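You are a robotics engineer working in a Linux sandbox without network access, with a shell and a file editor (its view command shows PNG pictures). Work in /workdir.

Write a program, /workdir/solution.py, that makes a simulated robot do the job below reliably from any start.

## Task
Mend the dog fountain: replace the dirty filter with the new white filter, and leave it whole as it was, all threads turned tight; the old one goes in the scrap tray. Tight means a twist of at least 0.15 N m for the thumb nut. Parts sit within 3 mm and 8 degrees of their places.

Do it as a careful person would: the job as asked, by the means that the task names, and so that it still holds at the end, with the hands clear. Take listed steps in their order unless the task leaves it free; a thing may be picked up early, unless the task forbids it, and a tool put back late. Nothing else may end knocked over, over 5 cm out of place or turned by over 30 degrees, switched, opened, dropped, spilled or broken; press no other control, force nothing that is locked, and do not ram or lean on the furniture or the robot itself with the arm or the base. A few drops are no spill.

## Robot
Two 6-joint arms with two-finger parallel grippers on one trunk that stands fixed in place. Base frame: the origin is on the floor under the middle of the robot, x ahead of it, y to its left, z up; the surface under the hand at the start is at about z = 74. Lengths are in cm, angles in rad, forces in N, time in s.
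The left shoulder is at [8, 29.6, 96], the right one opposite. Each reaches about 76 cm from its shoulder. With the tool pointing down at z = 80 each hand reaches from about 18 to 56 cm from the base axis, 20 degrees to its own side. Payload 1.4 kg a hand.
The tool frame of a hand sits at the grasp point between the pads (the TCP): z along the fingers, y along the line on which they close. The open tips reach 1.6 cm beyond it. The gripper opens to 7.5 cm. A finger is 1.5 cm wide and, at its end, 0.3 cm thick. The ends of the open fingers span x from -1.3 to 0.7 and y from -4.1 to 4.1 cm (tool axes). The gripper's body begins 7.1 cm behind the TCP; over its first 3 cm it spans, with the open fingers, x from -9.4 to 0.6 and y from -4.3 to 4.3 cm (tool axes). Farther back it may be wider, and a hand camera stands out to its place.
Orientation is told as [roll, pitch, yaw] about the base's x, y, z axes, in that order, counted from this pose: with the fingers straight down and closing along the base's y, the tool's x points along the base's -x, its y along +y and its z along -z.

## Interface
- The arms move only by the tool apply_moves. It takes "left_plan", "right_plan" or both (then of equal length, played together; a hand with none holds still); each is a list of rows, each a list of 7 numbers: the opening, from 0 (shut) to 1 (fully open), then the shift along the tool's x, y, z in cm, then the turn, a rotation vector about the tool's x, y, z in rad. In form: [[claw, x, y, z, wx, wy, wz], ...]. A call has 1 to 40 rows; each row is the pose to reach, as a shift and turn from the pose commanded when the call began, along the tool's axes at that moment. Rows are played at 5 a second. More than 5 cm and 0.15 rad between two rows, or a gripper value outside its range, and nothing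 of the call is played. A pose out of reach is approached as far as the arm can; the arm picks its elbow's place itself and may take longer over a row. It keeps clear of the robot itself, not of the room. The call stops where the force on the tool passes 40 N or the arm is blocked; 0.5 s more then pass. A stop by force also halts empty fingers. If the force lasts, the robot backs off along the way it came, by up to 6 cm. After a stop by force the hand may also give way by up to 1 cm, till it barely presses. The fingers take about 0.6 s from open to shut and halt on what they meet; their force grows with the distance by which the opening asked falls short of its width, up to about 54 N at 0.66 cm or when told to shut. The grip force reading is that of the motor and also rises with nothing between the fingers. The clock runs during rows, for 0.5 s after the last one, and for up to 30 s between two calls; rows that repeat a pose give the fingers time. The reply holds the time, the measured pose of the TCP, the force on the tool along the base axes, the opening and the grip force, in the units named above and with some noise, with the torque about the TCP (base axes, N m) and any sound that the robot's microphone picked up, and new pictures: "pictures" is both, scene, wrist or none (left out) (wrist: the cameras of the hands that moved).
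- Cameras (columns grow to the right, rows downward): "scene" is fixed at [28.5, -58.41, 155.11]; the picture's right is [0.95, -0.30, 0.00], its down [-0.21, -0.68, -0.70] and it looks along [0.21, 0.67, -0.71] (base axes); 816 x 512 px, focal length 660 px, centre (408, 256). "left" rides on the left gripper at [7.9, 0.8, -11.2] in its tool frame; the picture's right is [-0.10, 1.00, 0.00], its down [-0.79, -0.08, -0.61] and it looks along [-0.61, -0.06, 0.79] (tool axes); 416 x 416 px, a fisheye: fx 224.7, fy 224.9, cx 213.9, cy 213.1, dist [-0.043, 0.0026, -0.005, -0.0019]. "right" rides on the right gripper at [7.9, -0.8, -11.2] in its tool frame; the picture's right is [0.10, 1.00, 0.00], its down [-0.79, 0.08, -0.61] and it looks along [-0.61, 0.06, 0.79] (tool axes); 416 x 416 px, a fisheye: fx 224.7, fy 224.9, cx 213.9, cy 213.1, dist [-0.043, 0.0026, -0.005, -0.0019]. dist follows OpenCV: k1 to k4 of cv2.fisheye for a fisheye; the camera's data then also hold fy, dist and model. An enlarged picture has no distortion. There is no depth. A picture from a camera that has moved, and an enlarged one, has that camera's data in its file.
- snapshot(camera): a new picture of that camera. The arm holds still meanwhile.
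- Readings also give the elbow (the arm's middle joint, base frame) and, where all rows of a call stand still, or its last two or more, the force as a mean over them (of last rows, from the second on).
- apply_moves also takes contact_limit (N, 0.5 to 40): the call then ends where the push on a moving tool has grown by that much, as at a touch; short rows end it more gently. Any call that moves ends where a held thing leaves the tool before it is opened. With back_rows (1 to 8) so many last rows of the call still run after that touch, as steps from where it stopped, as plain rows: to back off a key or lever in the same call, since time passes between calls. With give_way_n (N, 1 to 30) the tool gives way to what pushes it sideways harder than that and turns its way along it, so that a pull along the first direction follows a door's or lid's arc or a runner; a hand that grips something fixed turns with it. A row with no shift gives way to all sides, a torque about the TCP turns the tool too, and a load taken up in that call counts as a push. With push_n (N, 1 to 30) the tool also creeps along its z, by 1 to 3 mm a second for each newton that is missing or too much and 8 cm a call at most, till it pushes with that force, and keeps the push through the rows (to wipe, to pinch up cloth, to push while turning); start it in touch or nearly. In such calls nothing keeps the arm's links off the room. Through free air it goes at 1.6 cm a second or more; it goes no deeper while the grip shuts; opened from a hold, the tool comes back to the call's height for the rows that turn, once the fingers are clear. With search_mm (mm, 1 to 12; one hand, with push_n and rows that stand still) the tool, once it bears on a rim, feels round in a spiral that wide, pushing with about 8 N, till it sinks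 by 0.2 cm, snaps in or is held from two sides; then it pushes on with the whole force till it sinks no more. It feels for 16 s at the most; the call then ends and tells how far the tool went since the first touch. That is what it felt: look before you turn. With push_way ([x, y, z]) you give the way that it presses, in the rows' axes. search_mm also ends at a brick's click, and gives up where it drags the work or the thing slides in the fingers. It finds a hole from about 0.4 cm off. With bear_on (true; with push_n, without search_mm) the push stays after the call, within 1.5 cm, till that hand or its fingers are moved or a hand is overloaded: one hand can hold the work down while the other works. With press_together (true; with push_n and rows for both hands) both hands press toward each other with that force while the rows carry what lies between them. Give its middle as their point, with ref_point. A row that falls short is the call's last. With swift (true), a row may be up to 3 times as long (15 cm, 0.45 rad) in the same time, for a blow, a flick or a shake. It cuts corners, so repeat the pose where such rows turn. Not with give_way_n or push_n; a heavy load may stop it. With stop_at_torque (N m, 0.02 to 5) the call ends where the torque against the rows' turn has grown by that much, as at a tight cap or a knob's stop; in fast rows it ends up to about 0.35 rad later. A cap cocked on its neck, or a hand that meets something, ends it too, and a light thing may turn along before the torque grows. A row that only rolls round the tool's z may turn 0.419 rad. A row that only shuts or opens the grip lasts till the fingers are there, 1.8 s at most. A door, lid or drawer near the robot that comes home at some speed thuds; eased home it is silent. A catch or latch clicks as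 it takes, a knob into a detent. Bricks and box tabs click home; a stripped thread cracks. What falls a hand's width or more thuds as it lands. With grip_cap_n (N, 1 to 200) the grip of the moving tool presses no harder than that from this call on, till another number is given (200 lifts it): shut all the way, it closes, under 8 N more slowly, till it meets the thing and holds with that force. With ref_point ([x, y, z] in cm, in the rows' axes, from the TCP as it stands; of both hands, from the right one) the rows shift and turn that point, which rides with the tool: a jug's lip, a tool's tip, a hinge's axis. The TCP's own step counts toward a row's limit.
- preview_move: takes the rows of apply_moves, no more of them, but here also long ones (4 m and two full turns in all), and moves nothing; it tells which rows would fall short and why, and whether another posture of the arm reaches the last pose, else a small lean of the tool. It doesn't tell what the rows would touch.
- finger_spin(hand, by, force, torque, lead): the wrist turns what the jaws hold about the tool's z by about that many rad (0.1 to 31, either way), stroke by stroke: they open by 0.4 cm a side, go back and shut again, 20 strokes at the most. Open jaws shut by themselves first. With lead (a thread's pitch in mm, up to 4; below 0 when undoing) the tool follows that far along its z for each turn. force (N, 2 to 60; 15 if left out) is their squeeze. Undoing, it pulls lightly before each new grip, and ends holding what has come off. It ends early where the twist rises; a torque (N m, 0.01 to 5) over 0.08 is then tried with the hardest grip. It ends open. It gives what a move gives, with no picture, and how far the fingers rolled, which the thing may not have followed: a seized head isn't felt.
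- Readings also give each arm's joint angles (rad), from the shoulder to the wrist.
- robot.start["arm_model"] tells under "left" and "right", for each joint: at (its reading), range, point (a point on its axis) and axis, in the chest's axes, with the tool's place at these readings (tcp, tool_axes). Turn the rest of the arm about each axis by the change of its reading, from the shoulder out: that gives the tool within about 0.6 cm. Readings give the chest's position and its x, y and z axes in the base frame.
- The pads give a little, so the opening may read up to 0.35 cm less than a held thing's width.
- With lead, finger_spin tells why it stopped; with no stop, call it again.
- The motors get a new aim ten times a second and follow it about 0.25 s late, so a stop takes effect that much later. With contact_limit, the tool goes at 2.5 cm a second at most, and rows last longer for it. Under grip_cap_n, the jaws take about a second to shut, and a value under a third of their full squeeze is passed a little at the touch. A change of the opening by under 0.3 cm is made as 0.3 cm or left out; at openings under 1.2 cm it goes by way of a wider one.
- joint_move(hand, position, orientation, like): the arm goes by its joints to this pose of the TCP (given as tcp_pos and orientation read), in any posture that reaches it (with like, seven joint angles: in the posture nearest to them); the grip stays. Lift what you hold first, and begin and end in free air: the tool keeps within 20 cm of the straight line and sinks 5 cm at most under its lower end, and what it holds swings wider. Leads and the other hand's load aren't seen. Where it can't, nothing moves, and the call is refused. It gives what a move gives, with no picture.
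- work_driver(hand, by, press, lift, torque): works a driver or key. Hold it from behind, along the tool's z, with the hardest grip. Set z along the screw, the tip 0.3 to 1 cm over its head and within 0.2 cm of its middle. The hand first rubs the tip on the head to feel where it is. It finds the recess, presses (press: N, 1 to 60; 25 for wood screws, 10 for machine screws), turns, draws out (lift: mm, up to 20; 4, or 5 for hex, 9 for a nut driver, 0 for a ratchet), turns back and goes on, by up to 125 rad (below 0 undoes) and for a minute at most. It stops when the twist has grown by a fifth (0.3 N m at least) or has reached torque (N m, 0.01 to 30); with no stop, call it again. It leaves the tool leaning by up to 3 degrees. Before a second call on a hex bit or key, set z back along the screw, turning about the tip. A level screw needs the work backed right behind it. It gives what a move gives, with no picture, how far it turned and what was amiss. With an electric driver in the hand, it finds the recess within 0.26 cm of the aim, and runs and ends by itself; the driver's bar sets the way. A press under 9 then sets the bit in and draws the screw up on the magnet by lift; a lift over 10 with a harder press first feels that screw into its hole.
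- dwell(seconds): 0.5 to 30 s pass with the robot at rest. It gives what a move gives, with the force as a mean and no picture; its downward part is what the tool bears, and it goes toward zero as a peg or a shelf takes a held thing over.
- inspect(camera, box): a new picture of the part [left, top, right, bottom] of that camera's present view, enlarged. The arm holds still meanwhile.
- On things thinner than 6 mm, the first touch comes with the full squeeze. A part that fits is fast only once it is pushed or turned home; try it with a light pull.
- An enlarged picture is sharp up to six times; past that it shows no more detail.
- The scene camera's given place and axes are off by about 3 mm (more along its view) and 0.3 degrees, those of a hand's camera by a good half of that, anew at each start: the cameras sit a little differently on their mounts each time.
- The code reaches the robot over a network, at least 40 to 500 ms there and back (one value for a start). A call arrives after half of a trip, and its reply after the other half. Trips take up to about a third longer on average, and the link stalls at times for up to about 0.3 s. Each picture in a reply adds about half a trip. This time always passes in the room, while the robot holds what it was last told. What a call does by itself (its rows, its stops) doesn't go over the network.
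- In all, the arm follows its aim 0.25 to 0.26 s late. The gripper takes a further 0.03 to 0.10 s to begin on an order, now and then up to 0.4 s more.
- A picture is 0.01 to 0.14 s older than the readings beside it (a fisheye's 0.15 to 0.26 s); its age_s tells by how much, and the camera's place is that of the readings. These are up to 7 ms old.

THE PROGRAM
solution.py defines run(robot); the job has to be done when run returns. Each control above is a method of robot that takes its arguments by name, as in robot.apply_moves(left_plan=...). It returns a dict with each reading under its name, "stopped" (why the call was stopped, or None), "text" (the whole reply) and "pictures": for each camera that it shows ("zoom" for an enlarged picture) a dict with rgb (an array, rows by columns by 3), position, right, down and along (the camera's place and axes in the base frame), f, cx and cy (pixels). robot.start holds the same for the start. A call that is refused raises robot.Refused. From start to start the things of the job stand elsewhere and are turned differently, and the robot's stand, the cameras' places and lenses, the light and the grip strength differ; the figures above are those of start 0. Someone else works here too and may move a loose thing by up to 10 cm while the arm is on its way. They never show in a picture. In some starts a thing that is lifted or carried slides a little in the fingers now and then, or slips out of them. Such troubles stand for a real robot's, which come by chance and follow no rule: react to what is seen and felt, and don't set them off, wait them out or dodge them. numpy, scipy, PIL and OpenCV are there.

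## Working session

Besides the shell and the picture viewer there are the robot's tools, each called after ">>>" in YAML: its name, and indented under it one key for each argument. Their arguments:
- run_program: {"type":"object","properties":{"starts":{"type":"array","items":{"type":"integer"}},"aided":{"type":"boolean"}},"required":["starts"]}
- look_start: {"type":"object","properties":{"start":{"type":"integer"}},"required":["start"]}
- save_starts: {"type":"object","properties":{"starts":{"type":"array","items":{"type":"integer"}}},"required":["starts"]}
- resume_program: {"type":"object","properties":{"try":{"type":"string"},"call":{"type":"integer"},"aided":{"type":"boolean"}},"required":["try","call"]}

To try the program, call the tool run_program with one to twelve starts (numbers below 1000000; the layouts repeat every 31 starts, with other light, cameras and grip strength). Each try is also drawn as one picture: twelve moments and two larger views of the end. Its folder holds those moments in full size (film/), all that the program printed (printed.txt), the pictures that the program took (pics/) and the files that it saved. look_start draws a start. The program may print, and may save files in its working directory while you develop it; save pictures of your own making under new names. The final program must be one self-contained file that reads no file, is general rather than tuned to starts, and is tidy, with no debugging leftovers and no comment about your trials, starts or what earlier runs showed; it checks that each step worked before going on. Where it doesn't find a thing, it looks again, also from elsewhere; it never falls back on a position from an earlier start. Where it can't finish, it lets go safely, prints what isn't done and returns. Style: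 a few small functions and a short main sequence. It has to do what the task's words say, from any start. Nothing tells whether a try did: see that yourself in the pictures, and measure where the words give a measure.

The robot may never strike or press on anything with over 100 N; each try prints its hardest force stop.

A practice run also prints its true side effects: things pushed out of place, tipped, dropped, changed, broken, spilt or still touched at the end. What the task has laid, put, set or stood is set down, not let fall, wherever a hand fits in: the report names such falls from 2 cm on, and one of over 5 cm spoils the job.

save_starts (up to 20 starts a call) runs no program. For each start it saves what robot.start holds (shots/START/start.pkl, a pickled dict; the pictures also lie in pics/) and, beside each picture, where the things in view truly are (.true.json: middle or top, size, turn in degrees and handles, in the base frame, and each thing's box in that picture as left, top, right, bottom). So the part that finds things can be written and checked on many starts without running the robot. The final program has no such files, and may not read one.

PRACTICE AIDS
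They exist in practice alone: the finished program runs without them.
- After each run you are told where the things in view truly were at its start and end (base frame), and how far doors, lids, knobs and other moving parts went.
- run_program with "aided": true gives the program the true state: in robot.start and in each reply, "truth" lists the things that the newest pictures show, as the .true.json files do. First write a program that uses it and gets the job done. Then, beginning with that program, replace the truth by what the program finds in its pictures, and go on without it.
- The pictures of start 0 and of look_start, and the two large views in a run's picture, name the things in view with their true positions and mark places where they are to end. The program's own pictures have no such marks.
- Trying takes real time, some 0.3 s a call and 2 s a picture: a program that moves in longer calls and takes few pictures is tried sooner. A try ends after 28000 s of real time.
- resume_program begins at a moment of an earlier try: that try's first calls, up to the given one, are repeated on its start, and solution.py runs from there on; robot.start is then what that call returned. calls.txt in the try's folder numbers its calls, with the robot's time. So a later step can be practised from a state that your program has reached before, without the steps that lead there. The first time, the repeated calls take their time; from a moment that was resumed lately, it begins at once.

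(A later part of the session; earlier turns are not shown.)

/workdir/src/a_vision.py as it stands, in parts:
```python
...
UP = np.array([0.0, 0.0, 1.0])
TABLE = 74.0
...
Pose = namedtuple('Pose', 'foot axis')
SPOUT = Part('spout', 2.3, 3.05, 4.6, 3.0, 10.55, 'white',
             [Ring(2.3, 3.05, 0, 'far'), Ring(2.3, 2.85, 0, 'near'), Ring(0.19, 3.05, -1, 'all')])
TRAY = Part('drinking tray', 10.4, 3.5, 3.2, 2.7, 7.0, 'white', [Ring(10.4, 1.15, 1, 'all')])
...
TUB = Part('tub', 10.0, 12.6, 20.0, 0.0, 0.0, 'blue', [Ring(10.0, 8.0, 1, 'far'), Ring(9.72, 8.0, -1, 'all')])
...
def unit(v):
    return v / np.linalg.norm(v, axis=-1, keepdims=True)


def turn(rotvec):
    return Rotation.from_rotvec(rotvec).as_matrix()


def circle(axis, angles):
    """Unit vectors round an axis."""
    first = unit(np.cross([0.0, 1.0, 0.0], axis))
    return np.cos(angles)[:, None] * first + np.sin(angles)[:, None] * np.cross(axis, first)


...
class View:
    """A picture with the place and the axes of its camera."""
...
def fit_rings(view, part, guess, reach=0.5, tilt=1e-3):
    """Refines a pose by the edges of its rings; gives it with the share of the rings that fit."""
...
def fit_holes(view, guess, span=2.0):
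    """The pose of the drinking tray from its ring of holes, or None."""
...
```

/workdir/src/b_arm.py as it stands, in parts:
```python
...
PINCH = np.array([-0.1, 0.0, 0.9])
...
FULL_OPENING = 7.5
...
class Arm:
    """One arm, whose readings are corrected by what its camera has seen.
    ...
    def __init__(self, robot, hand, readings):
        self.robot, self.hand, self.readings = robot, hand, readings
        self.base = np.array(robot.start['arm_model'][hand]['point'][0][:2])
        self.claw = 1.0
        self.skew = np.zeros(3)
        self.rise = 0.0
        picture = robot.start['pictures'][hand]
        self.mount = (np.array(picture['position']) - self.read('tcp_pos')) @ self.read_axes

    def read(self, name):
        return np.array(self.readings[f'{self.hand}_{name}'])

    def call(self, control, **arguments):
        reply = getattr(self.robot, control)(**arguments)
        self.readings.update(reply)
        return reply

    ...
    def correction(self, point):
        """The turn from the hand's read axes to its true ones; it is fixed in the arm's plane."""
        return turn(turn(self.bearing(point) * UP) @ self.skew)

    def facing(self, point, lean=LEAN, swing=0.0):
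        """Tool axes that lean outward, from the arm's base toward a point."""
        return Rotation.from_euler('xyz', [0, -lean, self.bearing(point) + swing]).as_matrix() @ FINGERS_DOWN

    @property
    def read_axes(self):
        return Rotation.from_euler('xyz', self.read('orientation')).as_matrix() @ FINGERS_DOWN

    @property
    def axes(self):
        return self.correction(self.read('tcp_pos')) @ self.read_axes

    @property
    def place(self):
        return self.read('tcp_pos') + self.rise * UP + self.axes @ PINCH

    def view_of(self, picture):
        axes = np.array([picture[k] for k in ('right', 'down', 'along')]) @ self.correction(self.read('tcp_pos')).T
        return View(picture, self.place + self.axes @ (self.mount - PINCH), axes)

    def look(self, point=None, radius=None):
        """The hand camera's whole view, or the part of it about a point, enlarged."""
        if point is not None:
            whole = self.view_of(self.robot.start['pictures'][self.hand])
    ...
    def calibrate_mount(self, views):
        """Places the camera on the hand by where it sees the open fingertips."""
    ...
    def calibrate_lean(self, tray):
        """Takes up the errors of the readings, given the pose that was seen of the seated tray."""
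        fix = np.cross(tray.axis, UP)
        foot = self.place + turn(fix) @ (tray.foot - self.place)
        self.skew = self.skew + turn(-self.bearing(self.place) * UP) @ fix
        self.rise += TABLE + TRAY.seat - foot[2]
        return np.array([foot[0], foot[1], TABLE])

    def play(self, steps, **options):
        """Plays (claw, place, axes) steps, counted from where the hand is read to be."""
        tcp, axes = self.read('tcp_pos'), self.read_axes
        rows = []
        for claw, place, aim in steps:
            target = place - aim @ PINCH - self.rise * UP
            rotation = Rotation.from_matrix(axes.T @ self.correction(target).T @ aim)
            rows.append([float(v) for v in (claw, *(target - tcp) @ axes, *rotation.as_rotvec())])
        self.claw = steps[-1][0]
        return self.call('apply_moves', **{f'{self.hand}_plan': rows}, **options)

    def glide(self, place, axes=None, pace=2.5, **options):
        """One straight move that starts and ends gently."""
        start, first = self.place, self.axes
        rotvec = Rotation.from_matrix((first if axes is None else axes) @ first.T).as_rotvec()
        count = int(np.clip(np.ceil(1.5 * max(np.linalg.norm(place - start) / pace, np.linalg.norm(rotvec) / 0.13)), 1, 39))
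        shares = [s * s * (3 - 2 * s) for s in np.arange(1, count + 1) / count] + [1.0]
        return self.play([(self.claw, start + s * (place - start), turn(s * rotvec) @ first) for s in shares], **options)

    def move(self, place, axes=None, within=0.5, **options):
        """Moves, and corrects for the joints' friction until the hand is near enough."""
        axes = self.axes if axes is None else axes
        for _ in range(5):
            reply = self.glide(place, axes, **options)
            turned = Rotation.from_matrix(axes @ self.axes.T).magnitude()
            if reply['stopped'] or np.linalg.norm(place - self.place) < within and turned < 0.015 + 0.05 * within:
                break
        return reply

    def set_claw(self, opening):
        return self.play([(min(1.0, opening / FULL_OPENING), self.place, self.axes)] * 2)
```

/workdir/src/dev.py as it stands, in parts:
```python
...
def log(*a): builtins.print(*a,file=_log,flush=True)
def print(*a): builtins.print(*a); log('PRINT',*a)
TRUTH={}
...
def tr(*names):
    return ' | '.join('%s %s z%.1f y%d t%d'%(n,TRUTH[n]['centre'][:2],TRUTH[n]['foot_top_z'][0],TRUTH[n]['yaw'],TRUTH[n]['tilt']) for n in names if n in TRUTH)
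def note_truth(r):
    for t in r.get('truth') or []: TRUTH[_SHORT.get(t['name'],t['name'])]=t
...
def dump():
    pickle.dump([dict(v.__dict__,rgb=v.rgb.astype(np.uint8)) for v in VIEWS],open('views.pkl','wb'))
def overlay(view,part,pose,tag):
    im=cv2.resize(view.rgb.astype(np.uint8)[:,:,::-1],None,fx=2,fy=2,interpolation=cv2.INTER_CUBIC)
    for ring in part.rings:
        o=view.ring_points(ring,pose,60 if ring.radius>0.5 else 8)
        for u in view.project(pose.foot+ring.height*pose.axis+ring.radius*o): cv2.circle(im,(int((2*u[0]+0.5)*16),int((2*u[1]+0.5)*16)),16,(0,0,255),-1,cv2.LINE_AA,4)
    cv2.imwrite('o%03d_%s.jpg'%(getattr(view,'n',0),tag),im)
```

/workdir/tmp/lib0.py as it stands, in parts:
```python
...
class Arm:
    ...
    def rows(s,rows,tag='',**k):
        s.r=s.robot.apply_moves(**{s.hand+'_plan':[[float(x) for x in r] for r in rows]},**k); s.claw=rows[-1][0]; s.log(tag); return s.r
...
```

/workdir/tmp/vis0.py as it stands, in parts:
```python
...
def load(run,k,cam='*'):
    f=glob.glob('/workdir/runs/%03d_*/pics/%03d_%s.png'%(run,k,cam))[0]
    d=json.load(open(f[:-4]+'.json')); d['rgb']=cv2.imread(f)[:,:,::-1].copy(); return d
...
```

```bash
cd /workdir && ls shots/0 shots/0/pics tmp; python3 -c "
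import json
d=json.load(open('shots/0/pics/000_scene.true.json'))
print(json.dumps(d)[:2500])"; cat tmp/sheet.py; grep -h "stopped in" runs/012_start0/calls.txt | head -3; head -5 runs/012_start0/calls.txt; cat runs/012_start0/printed.txt | tail -20
```

```text
shots/0:
pics
start.pkl

shots/0/pics:
000_left.json
000_left.png
000_left.true.json
000_right.json
000_right.png
000_right.true.json
000_scene.json
000_scene.png
000_scene.true.json

tmp:
a1.py
a2.py
a3.py
a4.py
a5.py
e1.py
err.pkl
kin.py
lib0.py
m.png
mont.py
sheet.py
tab.py
vis0.py
vs.py
{"time_s": 0.0, "things": [{"name": "fountain tub", "centre": [56.4, 17.9, 80.3], "size": [20.0, 20.0, 12.6], "yaw": -123.0, "tilt": 0, "foot_top_z": [74.0, 86.6], "box": [377, 238, 486, 286]}, {"name": "white filter", "centre": [33.4, -6.8, 75.5], "size": [5.1, 4.8, 3.0], "yaw": 62.0, "tilt": 0, "foot_top_z": [74.0, 77.0], "box": [313, 375, 351, 417]}, {"name": "steel drinking tray", "centre": [56.4, 17.9, 82.7], "size": [20.8, 20.8, 3.5], "yaw": -123.0, "tilt": 0, "foot_top_z": [81.0, 84.5], "box": [370, 176, 495, 261]}, {"name": "fountain spout", "centre": [56.4, 17.9, 86.1], "size": [4.6, 4.6, 3.0], "yaw": -123.0, "tilt": 0, "foot_top_z": [84.5, 87.6], "box": [419, 181, 448, 209]}, {"name": "scrap", "top": [48.8, -15.4, 74.4], "size": [12.4, 10.4], "yaw": -51.0}, {"name": "china owl", "centre": [48.5, -1.0, 78.6], "size": [4.8, 4.8, 9.2], "yaw": -79.0, "tilt": 0, "foot_top_z": [74.0, 83.2], "box": [406, 302, 438, 357]}, {"name": "scrap tray", "centre": [48.8, -15.4, 75.5], "size": [13.0, 11.0, 3.0], "yaw": -51.0, "tilt": 0, "foot_top_z": [74.0, 77.0], "box": [397, 366, 517, 477]}, {"name": "china duck", "centre": [36.5, 56.9, 77.6], "size": [6.3, 4.8, 7.2], "yaw": -86.0, "tilt": 0, "foot_top_z": [74.0, 81.2]}]}
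import sys, cv2, numpy as np
def sheet(files,out='/workdir/tmp/m.png',h=416,cols=3,label=True):
    ims=[]
    for f in files:
        im=cv2.imread(f) if isinstance(f,str) else f
        im=cv2.resize(im,(int(im.shape[1]*h/im.shape[0]),h),interpolation=cv2.INTER_AREA)
        if label and isinstance(f,str): cv2.putText(im,f.split('/')[-1][:-4],(4,16),0,0.5,(0,0,255),2)
        ims.append(im)
    rows=[np.hstack(ims[i:i+cols]) for i in range(0,len(ims),cols)]
    w=max(r.shape[1] for r in rows)
    cv2.imwrite(out,np.vstack([np.pad(r,((0,0),(0,w-r.shape[1]),(0,0))) for r in rows]))
if __name__=='__main__':
    import glob
    run=glob.glob('/workdir/runs/%03d_*'%int(sys.argv[1]))[0]
    h=int(sys.argv[2]); cols=int(sys.argv[3])
    fs=[]
    for a in sys.argv[4:]:
        if '-' in a:
            lo,hi=map(int,a.split('-')); ks=range(lo,hi+1)
        else: ks=[int(a)]
        for k in ks: fs+=sorted(glob.glob(run+'/pics/%03d_*.png'%k))
    sheet(fs,h=h,cols=cols)
1 3.2 s apply_moves
2 3.3 s snapshot
3 5.4 s apply_moves
4 5.5 s snapshot
5 5.7 s snapshot
         ~~^^^^^^^
  File "solution.py", line 475, in go
    for a in np.arange(-0.7,0.6,0.2): arc(0,a,a+0.2,z); L.look(); log(tr('tub','nut'))
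                                      ~~~^^^^^^^^^^^^^
  File "solution.py", line 470, in arc
    return L.play([(claw,g,turn(a*UP)@ax) for a in list(np.linspace(a0,a1,n+1)[1:])+[a1]])
           ~~~~~~^^^^^^^^^^^^^^^^^^^^^^^^^^^^^^^^^^^^^^^^^^^^^^^^^^^^^^^^^^^^^^^^^^^^^^^^^
  File "solution.py", line 358, in play
    return self.call('apply_moves', **{f'{self.hand}_plan': rows}, **options)
           ~~~~~~~~~^^^^^^^^^^^^^^^^^^^^^^^^^^^^^^^^^^^^^^^^^^^^^^^^^^^^^^^^^
  File "solution.py", line 397, in _logged
    r=_call(self,control,**k); _n[0]+=1; note_truth(r)
  File "solution.py", line 276, in call
    reply = getattr(self.robot, control)(**arguments)
           ~~~~~~~~~~~~^^
Refused: row 1 steps farther than a row can; nothing moved
```

```bash
cd /workdir && cat > tmp/lay.py <<'EOF'
import json,glob,numpy as np,cv2
def layout(s):
    T={}
    for f in glob.glob('/workdir/shots/%d/pics/*.true.json'%s):
        for t in json.load(open(f))['things']: T[t['name']]=t
    return T
if __name__=='__main__':
    tiles=[]
    for s in range(31):
        T=layout(s); k=2.0
        im=np.full((170,250,3),255,np.uint8)
        P=lambda p:(int((75-p[1])*k),int((95-p[0])*k))
        for b in ((6,30),(6,-30)): cv2.circle(im,P(b),int(54*k),(200,200,200),1)
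        col={'fountain tub':(255,0,0),'white filter':(0,160,0),'china owl':(0,80,160),'china duck':(0,200,255)}
        for n,c in col.items():
            if n in T: cv2.circle(im,P(T[n]['centre']),int(T[n]['size'][0]/2*k),c,-1)
        for n in ('scrap tray','fountain leaflet'):
            if n in T:
                t=T[n]; a=np.radians(t['yaw']); R=np.array([[np.cos(a),-np.sin(a)],[np.sin(a),np.cos(a)]])
                pts=[P(np.array(t['centre'][:2])+R@(np.array(q)*t['size'][:2]/2)) for q in ((1,1),(1,-1),(-1,-1),(-1,1))]
                cv2.polylines(im,[np.array(pts)],True,(0,0,0),1)
        cv2.putText(im,str(s),(2,14),0,0.5,(0,0,255),1); cv2.rectangle(im,(0,0),(249,169),(0,0,0),1)
        tiles.append(im)
        c=np.array(T['fountain tub']['centre'][:2]); w=(c-[6,-30]); d=np.linalg.norm(w); w/=d
        o=np.array(T['china owl']['centre'][:2]) if 'china owl' in T else np.array([np.nan]*2)
        print(s,c,'dL %.0f dR %.0f'%(np.linalg.norm(c-[6,30]),d),'owl',o,'along %.0f side %.0f'%((c-o)@w,np.cross(np.r_[w,0],np.r_[o-c,0])[2]),'new',T.get('white filter',{}).get('centre'),'scrap',T.get('scrap',{}).get('top'),'card',T.get('fountain leaflet',{}).get('centre'))
    tiles+=[np.full_like(tiles[0],255)]*5
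    cv2.imwrite('/workdir/tmp/m.png',np.vstack([np.hstack(tiles[i:i+6]) for i in range(0,36,6)]))
EOF
python3 tmp/lay.py
```

```text
0 [56.4 17.9] dL 52 dR 70 owl [48.5 -1. ] along 19 side -8 new [33.4, -6.8, 75.5] scrap [48.8, -15.4, 74.4] card None
1 [52.5 17.8] dL 48 dR 67 owl [53.5 -6. ] along 16 side -17 new [45.5, -5.3, 75.5] scrap [65.8, -8.5, 74.4] card None
2 [55.9 18.7] dL 51 dR 70 owl [53.5 -6. ] along 19 side -16 new [38.8, -5.0, 75.5] scrap [45.9, -17.8, 74.4] card None
3 [56.6 18.4] dL 52 dR 70 owl [48.5 -1. ] along 19 side -8 new [36.9, 7.2, 75.5] scrap [57.0, -18.7, 74.4] card None
4 [53.9 19.9] dL 49 dR 69 owl [48.5 -6. ] along 22 side -14 new [36.8, -5.4, 75.5] scrap [59.1, -13.7, 74.4] card None
5 [48.8 36.9] dL 43 dR 79 owl [48.5  9. ] along 24 side -15 new [38.0, 15.6, 75.5] scrap [55.0, -4.7, 74.4] card None
6 [53.8 23. ] dL 48 dR 71 owl [48.5 -6. ] along 25 side -15 new [37.3, 3.0, 75.5] scrap [53.4, -18.6, 74.4] card None
7 [56.4 21.9] dL 51 dR 72 owl [53.5 -6. ] along 22 side -17 new [50.7, 5.5, 75.5] scrap [53.2, -21.7, 74.4] card None
8 [49.  19.4] dL 44 dR 65 owl [48.5 -1. ] along 16 side -13 new [40.5, -3.4, 75.5] scrap [53.2, -19.6, 74.4] card None
9 [48.3 26.9] dL 42 dR 71 owl [48.5 -1. ] along 22 side -17 new [41.5, 4.0, 75.5] scrap [60.5, -17.4, 74.4] card None
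10 [54.6 17.7] dL 50 dR 68 owl [ 48.5 -11. ] along 24 side -16 new [40.3, -10.4, 75.5] scrap [53.2, -24.7, 74.4] card None
11 [55.2 18.8] dL 50 dR 69 owl [53.5 -6. ] along 19 side -16 new [43.1, -0.8, 75.5] scrap [55.2, -21.1, 74.4] card None
12 [49.2 19.9] dL 44 dR 66 owl [48.5 -1. ] along 16 side -13 new [37.9, -2.3, 75.5] scrap [60.3, -16.8, 74.4] card None
13 [44.9 20.3] dL 40 dR 64 owl [ 48.5 -11. ] along 23 side -22 new [44.0, -3.6, 75.5] scrap [55.8, -27.3, 74.4] card None
14 [42.9 29.7] dL 37 dR 70 owl [48.5  4. ] along 19 side -18 new [40.9, 8.7, 75.5] scrap [41.5, -13.8, 74.4] card None
15 [51.2 26.6] dL 45 dR 72 owl [53.5 -1. ] along 20 side -19 new [49.1, 8.5, 75.5] scrap [66.9, -16.7, 74.4] card None
16 [50.8 19.6] dL 46 dR 67 owl [53.5  4. ] along 10 side -12 new [40.0, 1.7, 75.5] scrap [52.4, -14.9, 74.4] card None
17 [55.4 24.4] dL 50 dR 73 owl [53.5 -6. ] along 24 side -19 new [44.6, 0.8, 75.5] scrap [49.9, -20.2, 74.4] card None
18 [56.  13.3] dL 53 dR 66 owl [ 53.5 -11. ] along 18 side -17 new [41.6, -5.4, 75.5] scrap [47.4, -26.4, 74.4] card None
19 [45.8 20.4] dL 41 dR 64 owl [48.5 -6. ] along 19 side -18 new [44.6, 3.7, 75.5] scrap [46.7, -20.6, 74.4] card None
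20 [41.8 26.8] dL 36 dR 67 owl [48.5 -1. ] along 20 side -20 new [37.8, -1.4, 75.5] scrap [60.1, -16.2, 74.4] card None
21 [56.1 19.4] dL 51 dR 70 owl [53.5 -6. ] along 20 side -16 new [45.6, -19.6, 75.5] scrap [61.1, -20.4, 74.4] card None
22 [51.3 30.3] dL 45 dR 75 owl [48.5  4. ] along 23 side -14 new [56.9, 12.7, 75.5] scrap [43.3, -9.0, 74.4] card None
23 [54.5 16.8] dL 50 dR 67 owl [ 48.5 -11. ] along 24 side -16 new [31.5, 1.1, 75.5] scrap [41.5, -27.4, 74.4] card None
24 [52.7 31.1] dL 47 dR 77 owl [53.5  9. ] along 17 side -14 new [39.6, 6.7, 75.5] scrap [51.9, -7.4, 74.4] card None
25 [50.3 23.7] dL 45 dR 70 owl [53.5 -1. ] along 17 side -18 new [46.5, 6.4, 75.5] scrap [49.5, -17.0, 74.4] card None
26 [49.8 25.4] dL 44 dR 71 owl [48.5 -1. ] along 22 side -15 new [37.7, -9.5, 75.5] scrap [60.1, -18.4, 74.4] card None
27 [52.2 20.1] dL 47 dR 68 owl [48.5 -6. ] along 22 side -15 new [47.0, 1.6, 75.5] scrap [62.6, -16.5, 74.4] card None
28 [52.6 28.9] dL 47 dR 75 owl [48.5  4. ] along 22 side -12 new [35.1, -2.4, 75.5] scrap [50.4, -13.1, 74.4] card None
29 [53.5 37. ] dL 48 dR 82 owl [48.5  4. ] along 30 side -15 new [35.7, 21.8, 75.5] scrap [40.6, -10.5, 74.4] card None
30 [48.4 22.5] dL 43 dR 67 owl [48.5 -1. ] along 18 side -15 new [36.7, -8.2, 75.5] scrap [60.6, -14.3, 74.4] card None
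```

View /workdir/tmp/m.png

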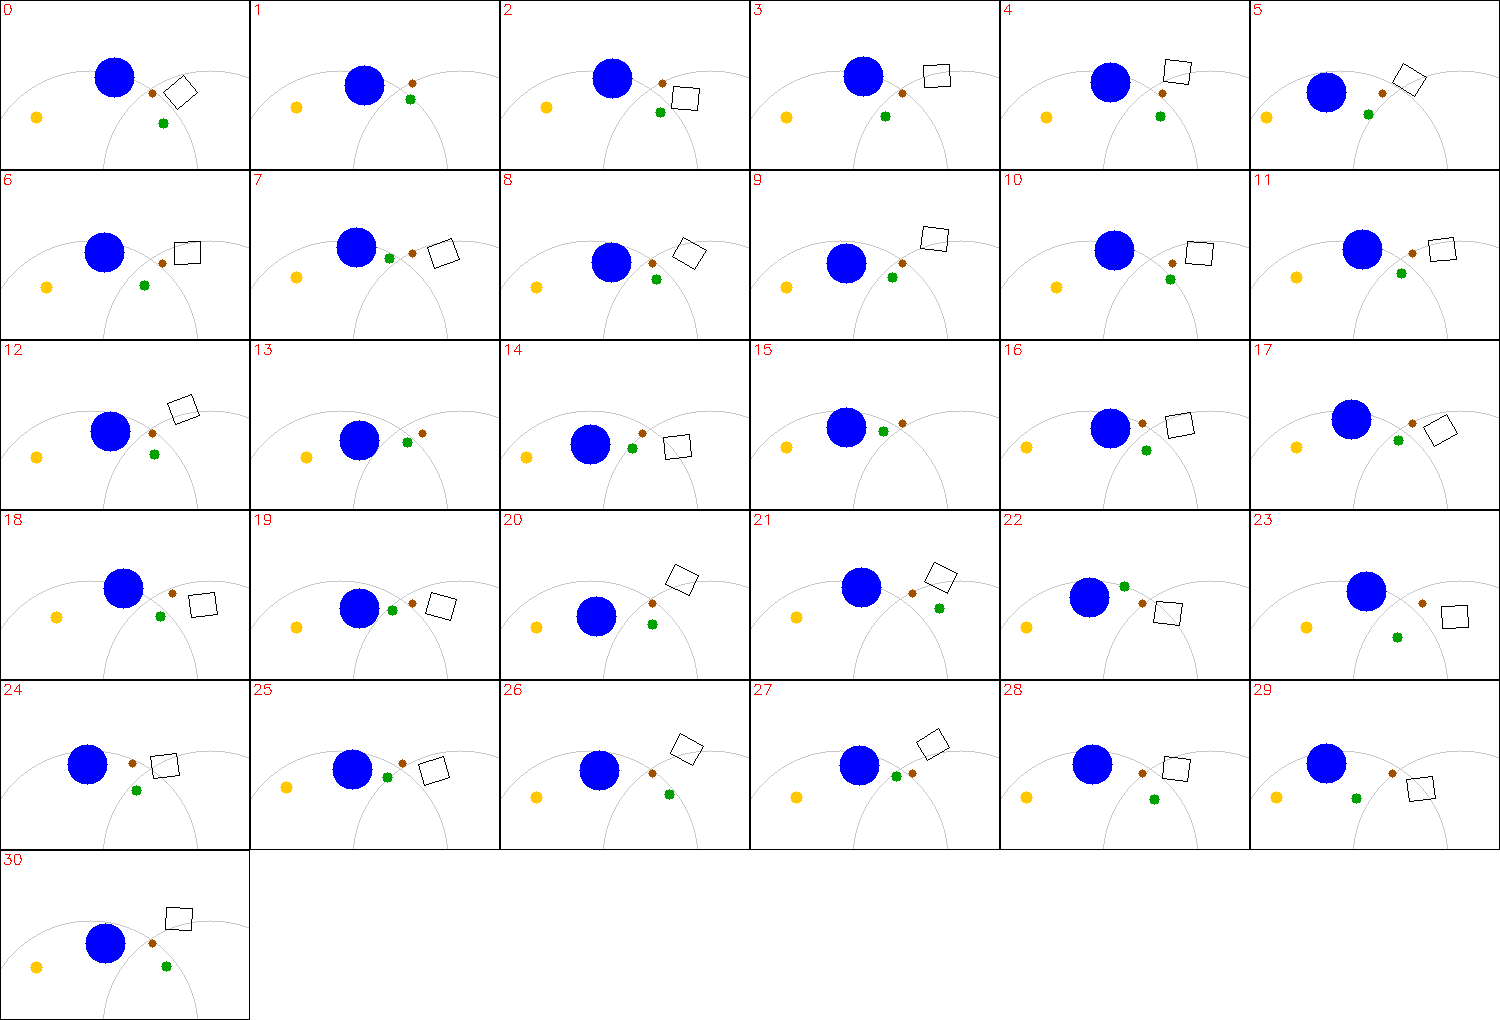

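```bash
cd /workdir && python3 - <<'EOF'
s=open('src/b_arm.py').read()
head=s[:s.index('    def play(self')]
head=head.replace("""        self.claw = 1.0
""","""        self.claw = 1.0
        self.sent = self.read('tcp_pos'), self.read_axes
""")
head=head.replace("""    def view_of(self""","""    @property
    def aim(self):
        \"\"\"The place and the axes that were last asked for; friction keeps the hand a little off them.\"\"\"
        tcp, axes = self.sent
        axes = self.correction(tcp) @ axes
        return tcp + self.rise * UP + axes @ PINCH, axes

    @property
    def push(self):
        return self.read('ft_force')[2]

    def view_of(self""")
tail='''    def play(self, steps, **options):
        """Plays (claw, place, axes) steps."""
        (tcp, axes), rows = self.sent, []
        for claw, place, true_axes in steps:
            target = place - true_axes @ PINCH - self.rise * UP
            target_axes = self.correction(target).T @ true_axes
            rotvec = Rotation.from_matrix(axes.T @ target_axes).as_rotvec()
            rows.append([float(v) for v in (claw, *(target - tcp) @ axes, *rotvec)])
        reply = self.call('apply_moves', **{f'{self.hand}_plan': rows}, **options)
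        self.claw = claw
        self.sent = (self.read('tcp_pos'), self.read_axes) if reply['stopped'] else (target, target_axes)
        return reply

    def glide(self, place, axes=None, pace=2.5, **options):
        """One straight move that starts and ends gently."""
        start, first = self.aim
        rotvec = Rotation.from_matrix((first if axes is None else axes) @ first.T).as_rotvec()
        count = int(np.clip(np.ceil(1.5 * max(np.linalg.norm(place - start) / pace, np.linalg.norm(rotvec) / 0.13)), 1, 39))
        shares = [s * s * (3 - 2 * s) for s in np.arange(1, count + 1) / count] + [1.0]
        return self.play([(self.claw, start + s * (place - start), turn(s * rotvec) @ first) for s in shares], **options)

    def corrected(self, place):
        """The aim that brings the hand to a place near by, against the joints' friction."""
        return place + np.clip(self.aim[0] - self.place, -0.7, 0.7)

    def move(self, place, axes=None, within=0.8):
        self.glide(place, axes)
        for _ in range(6):
            if np.linalg.norm(place - self.place) < within:
                break
            self.glide(self.corrected(place))

    def lower(self, place, force=7.0, step=0.3):
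        """Sinks straight to a place; tells whether something bore against the hand on the way."""
        for _ in range(60):
            height = self.place[2]
            if height < place[2] + 0.08:
                return False
            self.glide(np.r_[self.corrected(place)[:2], self.aim[0][2] - min(step, height - place[2])])
            if self.push > force:
                return True
        return True

    def set_claw(self, opening, **options):
        return self.play([(min(1.0, opening / FULL_OPENING), *self.aim)] * 2, **options)

    def swing(self, angle, rise=0.0, **options):
        """Turns the hand about the upright through its place."""
        place, axes = self.aim
        shares = np.linspace(0, 1, int(abs(angle) / 0.14) + 2)[1:]
        return self.play([(self.claw, place + s * rise * UP, turn(s * angle * UP) @ axes) for s in [*shares, 1.0]], **options)
'''
open('src/b_arm.py','w').write(head+tail)
EOF
cat > src/t3.py <<'EOF'
def run(robot):
    try: go(robot)
    finally: dump()
def go(robot):
    note_truth(robot.start)
    rd=dict(robot.start); L=Arm(robot,'left',rd); R=Arm(robot,'right',rd)
    c=tz('tub'); views=[View(robot.start['pictures']['left'])]
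    ax=L.facing(c); u=unit(np.r_[c[:2]-L.base,0])
    L.move(c-8*u+23*UP,ax,1); views.append(L.look())
    L.move(c+18.5*UP,ax,1); views.append(L.look()); m=L.mount
    log('mount',L.calibrate_mount(views),L.mount-m)
    for i in range(2):
        t=fit_holes(L.look(),Pose(c+7*UP,UP)); c=L.calibrate_lean(t); log('tray',t,c,np.degrees(L.skew),L.rise,tr('tub'))
        L.move(c+16.5*UP,ax,0.3)
    v=np.array([-u[1],u[0],0]); park={'spout':c-13*u+13*v,'tray':c+23*v-7*u,'nut':c-15*u-8*v}
    # table touch
    p=park['spout']; a=L.facing(p); L.move(p+16*UP,a)
    for w in (7.5,4.3,0):
        L.set_claw(w); L.move(p+2.5*UP,a,0.3); L.lower(p,10,0.2); log('TOUCH',w,L.place)
    L.move(p+17*UP,a); L.set_claw(6.2); L.move(c+17*UP,ax)
    # right hand
    views=[View(robot.start['pictures']['right'])]
    if R.place[2]<95: R.move(np.r_[R.place[:2],98],within=2)
    w=unit(np.r_[c[:2]-R.base,0]); rax=R.facing(c,np.radians(55))
    R.move(c-17*w+18*UP,rax,1); views.append(R.look()); R.move(c-11*w+15*UP,rax,1); views.append(R.look()); m=R.mount
    log('mount',R.calibrate_mount(views),R.mount-m)
    t=fit_holes(R.look(),Pose(c+7*UP,UP)); log(t)
    cr=R.calibrate_lean(t); log('tray',t,cr,np.degrees(R.skew),R.rise)
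    R.set_claw(0); R.move(cr-5.5*w+10.2*UP,rax,0.3)
    R.lower(cr-5.5*w+6*UP,14); robot.snapshot(camera='scene')
    t=fit_holes(L.look(),Pose(c+7*UP,UP)); log(t,tr('tub')); c=np.r_[t.foot[:2],TABLE]
    L.move(c+14.5*UP,ax,0.2); L.lower(c+(SPOUT.seat+SPOUT.grip_height)*UP); L.look(c+12*UP,4.5)
    L.set_claw(0); L.look(c+12*UP,4.5); log(tr('tub','spout'))
    for i in range(8):
        r=L.glide(L.aim[0]+0.3*UP)
        if 'pop' in r['text']: break
    L.look(L.place-1.5*UP,4.5); log(tr('tub','tray','spout'))
    L.move(c+17.5*UP,ax)
    R.glide(R.place+5*UP-3*w); R.move(np.array([30,-15,98.]),R.facing(np.array([30,-15])),2)
    L.look(); L.look(L.place-3*UP,4.5); log(tr('tub','tray','spout'))
    def put(part,foot,z,f=7):
        a=L.facing(foot); L.move(foot+z*UP,a); L.move(foot+(part.grip_height+1)*UP,a,0.3)
        L.lower(foot+(part.grip_height-1.5)*UP,f); L.set_claw(part.width+1.4); L.glide(L.place+4*UP); L.look(); L.look(foot+1.5*UP,4); L.move(foot+z*UP,a,1)
    put(SPOUT,park['spout'],17.5); log(tr('spout'),park['spout'])
    L.move(c+16*UP,ax); t=fit_holes(L.look(),Pose(c+7*UP,UP)); log(t,tr('tray')); L.look(c+11*UP,3.5)
    L.set_claw(4.6); L.move(t.foot+5*UP,ax,0.2); L.lower(t.foot+3.15*UP); L.look(c+10*UP,4); L.set_claw(0); log(fit_holes(L.look(),t),tr('tray','tub'))
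    L.glide(L.aim[0]+6.7*UP,pace=1); log(fit_holes(L.look(),Pose(L.place-3.1*UP,UP)),tr('tray','tub'))
    put(TRAY._replace(grip_height=3.15),park['tray'],16.8,5); log(tr('tray'),park['tray'])
    L.move(c+17*UP,ax); v1=L.look(); p,q=fit_rings(v1,TUB,Pose(c,UP),tilt=0.05); log('tub',p,q,tr('tub')); overlay(v1,TUB,p,'tub'); L.look(c+8*UP,5.5)
    L.set_claw(4.4); L.move(np.r_[p.foot[:2],84],ax,0.2); L.look(c+8*UP,4); L.lower(np.r_[p.foot[:2],80],7,0.2); z=L.place[2]+0.3; log('Z',z)
    L.move(np.r_[p.foot[:2],z],ax,0.1)
    v1=L.look(); p,q=fit_rings(v1,TUB,p,tilt=0.05); log('tub',p,q,tr('tub','nut')); L.look(c+8*UP,4)
    L.swing(-0.7)
    for k in range(16):
        v1=L.look(); p,q=fit_rings(v1,TUB,p,tilt=0.05); log('tub',p,round(q,2),tr('tub','nut'))
        g=np.r_[p.foot[:2],z+TRUTH['nut']['foot_top_z'][0]-80.6]
        L.move(g,None,0.15); L.set_claw(0)
        if k==0:
            for a in range(7): L.swing(0.2); L.look(); log(tr('tub','nut'))
        else: L.swing(1.4)
        L.set_claw(4.4); L.swing(-1.4)
    L.look(c+8*UP,5.5)
EOF
cat src/a_vision.py src/b_arm.py src/dev.py src/t3.py > solution.py
```

```text
(no output)
```

>>> run_program:
  starts: [0]
  aided: true

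```text
start 0: the program crashed; ended at 0 s after 0 calls; force stops 0; side effects: none; picture: runs/014_start0/film.png
truly, at the start (base frame, cm): fountain tub middle [56.4, 17.9, 80.3], turned -123.0 degrees; white filter middle [33.4, -6.8, 75.5], turned 62.0 degrees; steel drinking tray middle [56.4, 17.9, 82.7], turned -123.0 degrees; fountain spout middle [56.4, 17.9, 86.1], turned -123.0 degrees; scrap top [48.8, -15.4, 74.4], turned -51.0 degrees; china owl middle [48.5, -1.0, 78.6], turned -79.0 degrees; scrap tray middle [48.8, -15.4, 75.5], turned -51.0 degrees; china duck middle [36.5, 56.9, 77.6], turned -86.0 degrees
truly, at the end (base frame, cm): fountain tub middle [56.4, 17.9, 80.3], turned -123.0 degrees; white filter middle [33.4, -6.8, 75.5], turned 62.0 degrees; steel drinking tray middle [56.4, 17.9, 82.7], turned -123.0 degrees; fountain spout middle [56.4, 17.9, 86.1], turned -123.0 degrees; scrap top [48.8, -15.4, 74.4], turned -51.0 degrees; china owl middle [48.5, -1.0, 78.6], turned -79.0 degrees; scrap tray middle [48.8, -15.4, 75.5], turned -51.0 degrees; china duck middle [36.5, 56.9, 77.6], turned -86.0 degrees
Traceback (most recent call last):
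  File "solution.py", line 453, in run
    try: go(robot)
         ~~^^^^^^^
  File "solution.py", line 458, in go
    c=tz('tub'); views=[View(robot.start['pictures']['left'])]
      ^^
NameError: name 'tz' is not defined. Did you mean: 'tr'?
```

```bash
cd /workdir && cat >> src/dev.py <<'EOF'
def tz(n): t=TRUTH[n]; return np.array([*t['centre'][:2],t['foot_top_z'][0]])
EOF
cat src/a_vision.py src/b_arm.py src/dev.py src/t3.py > solution.py; python3 -m pyflakes solution.py 2>&1 | head
```

```text
python3.13: No module named pyflakes
```

>>> run_program:
  starts: [0]
  aided: true

```text
start 0: the program crashed; ended at 218 s after 194 calls; force stops 7, the hardest at 59 N; side effects: none; picture: runs/015_start0/film.png
truly, at the start (base frame, cm): fountain tub middle [56.4, 17.9, 80.3], turned -123.0 degrees; white filter middle [33.4, -6.8, 75.5], turned 62.0 degrees; steel drinking tray middle [56.4, 17.9, 82.7], turned -123.0 degrees; fountain spout middle [56.4, 17.9, 86.1], turned -123.0 degrees; scrap top [48.8, -15.4, 74.4], turned -51.0 degrees; china owl middle [48.5, -1.0, 78.6], turned -79.0 degrees; scrap tray middle [48.8, -15.4, 75.5], turned -51.0 degrees; china duck middle [36.5, 56.9, 77.6], turned -86.0 degrees
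truly, at the end (base frame, cm): fountain tub middle [55.6, 42.6, 80.3], turned -95.0 degrees; white filter middle [33.4, -6.8, 75.5], turned 62.0 degrees; steel drinking tray middle [55.7, 42.7, 82.7], turned -95.0 degrees; fountain spout middle [55.7, 42.6, 86.0], turned -95.0 degrees; scrap top [48.8, -15.4, 74.4], turned -51.0 degrees; china owl middle [48.5, -1.0, 78.6], turned -79.0 degrees; fountain leaflet middle [83.5, 22.3, 87.3], turned -86.0 degrees; scrap tray middle [48.8, -15.4, 75.5], turned -51.0 degrees; china duck middle [36.5, 56.9, 77.6], turned -86.0 degrees
Traceback (most recent call last):
  File "solution.py", line 454, in run
    try: go(robot)
         ~~^^^^^^^
  File "solution.py", line 508, in go
    g=np.r_[p.foot[:2],z+TRUTH['nut']['foot_top_z'][0]-80.6]
                         ~~~~~^^^^^^^
KeyError: 'nut'
```

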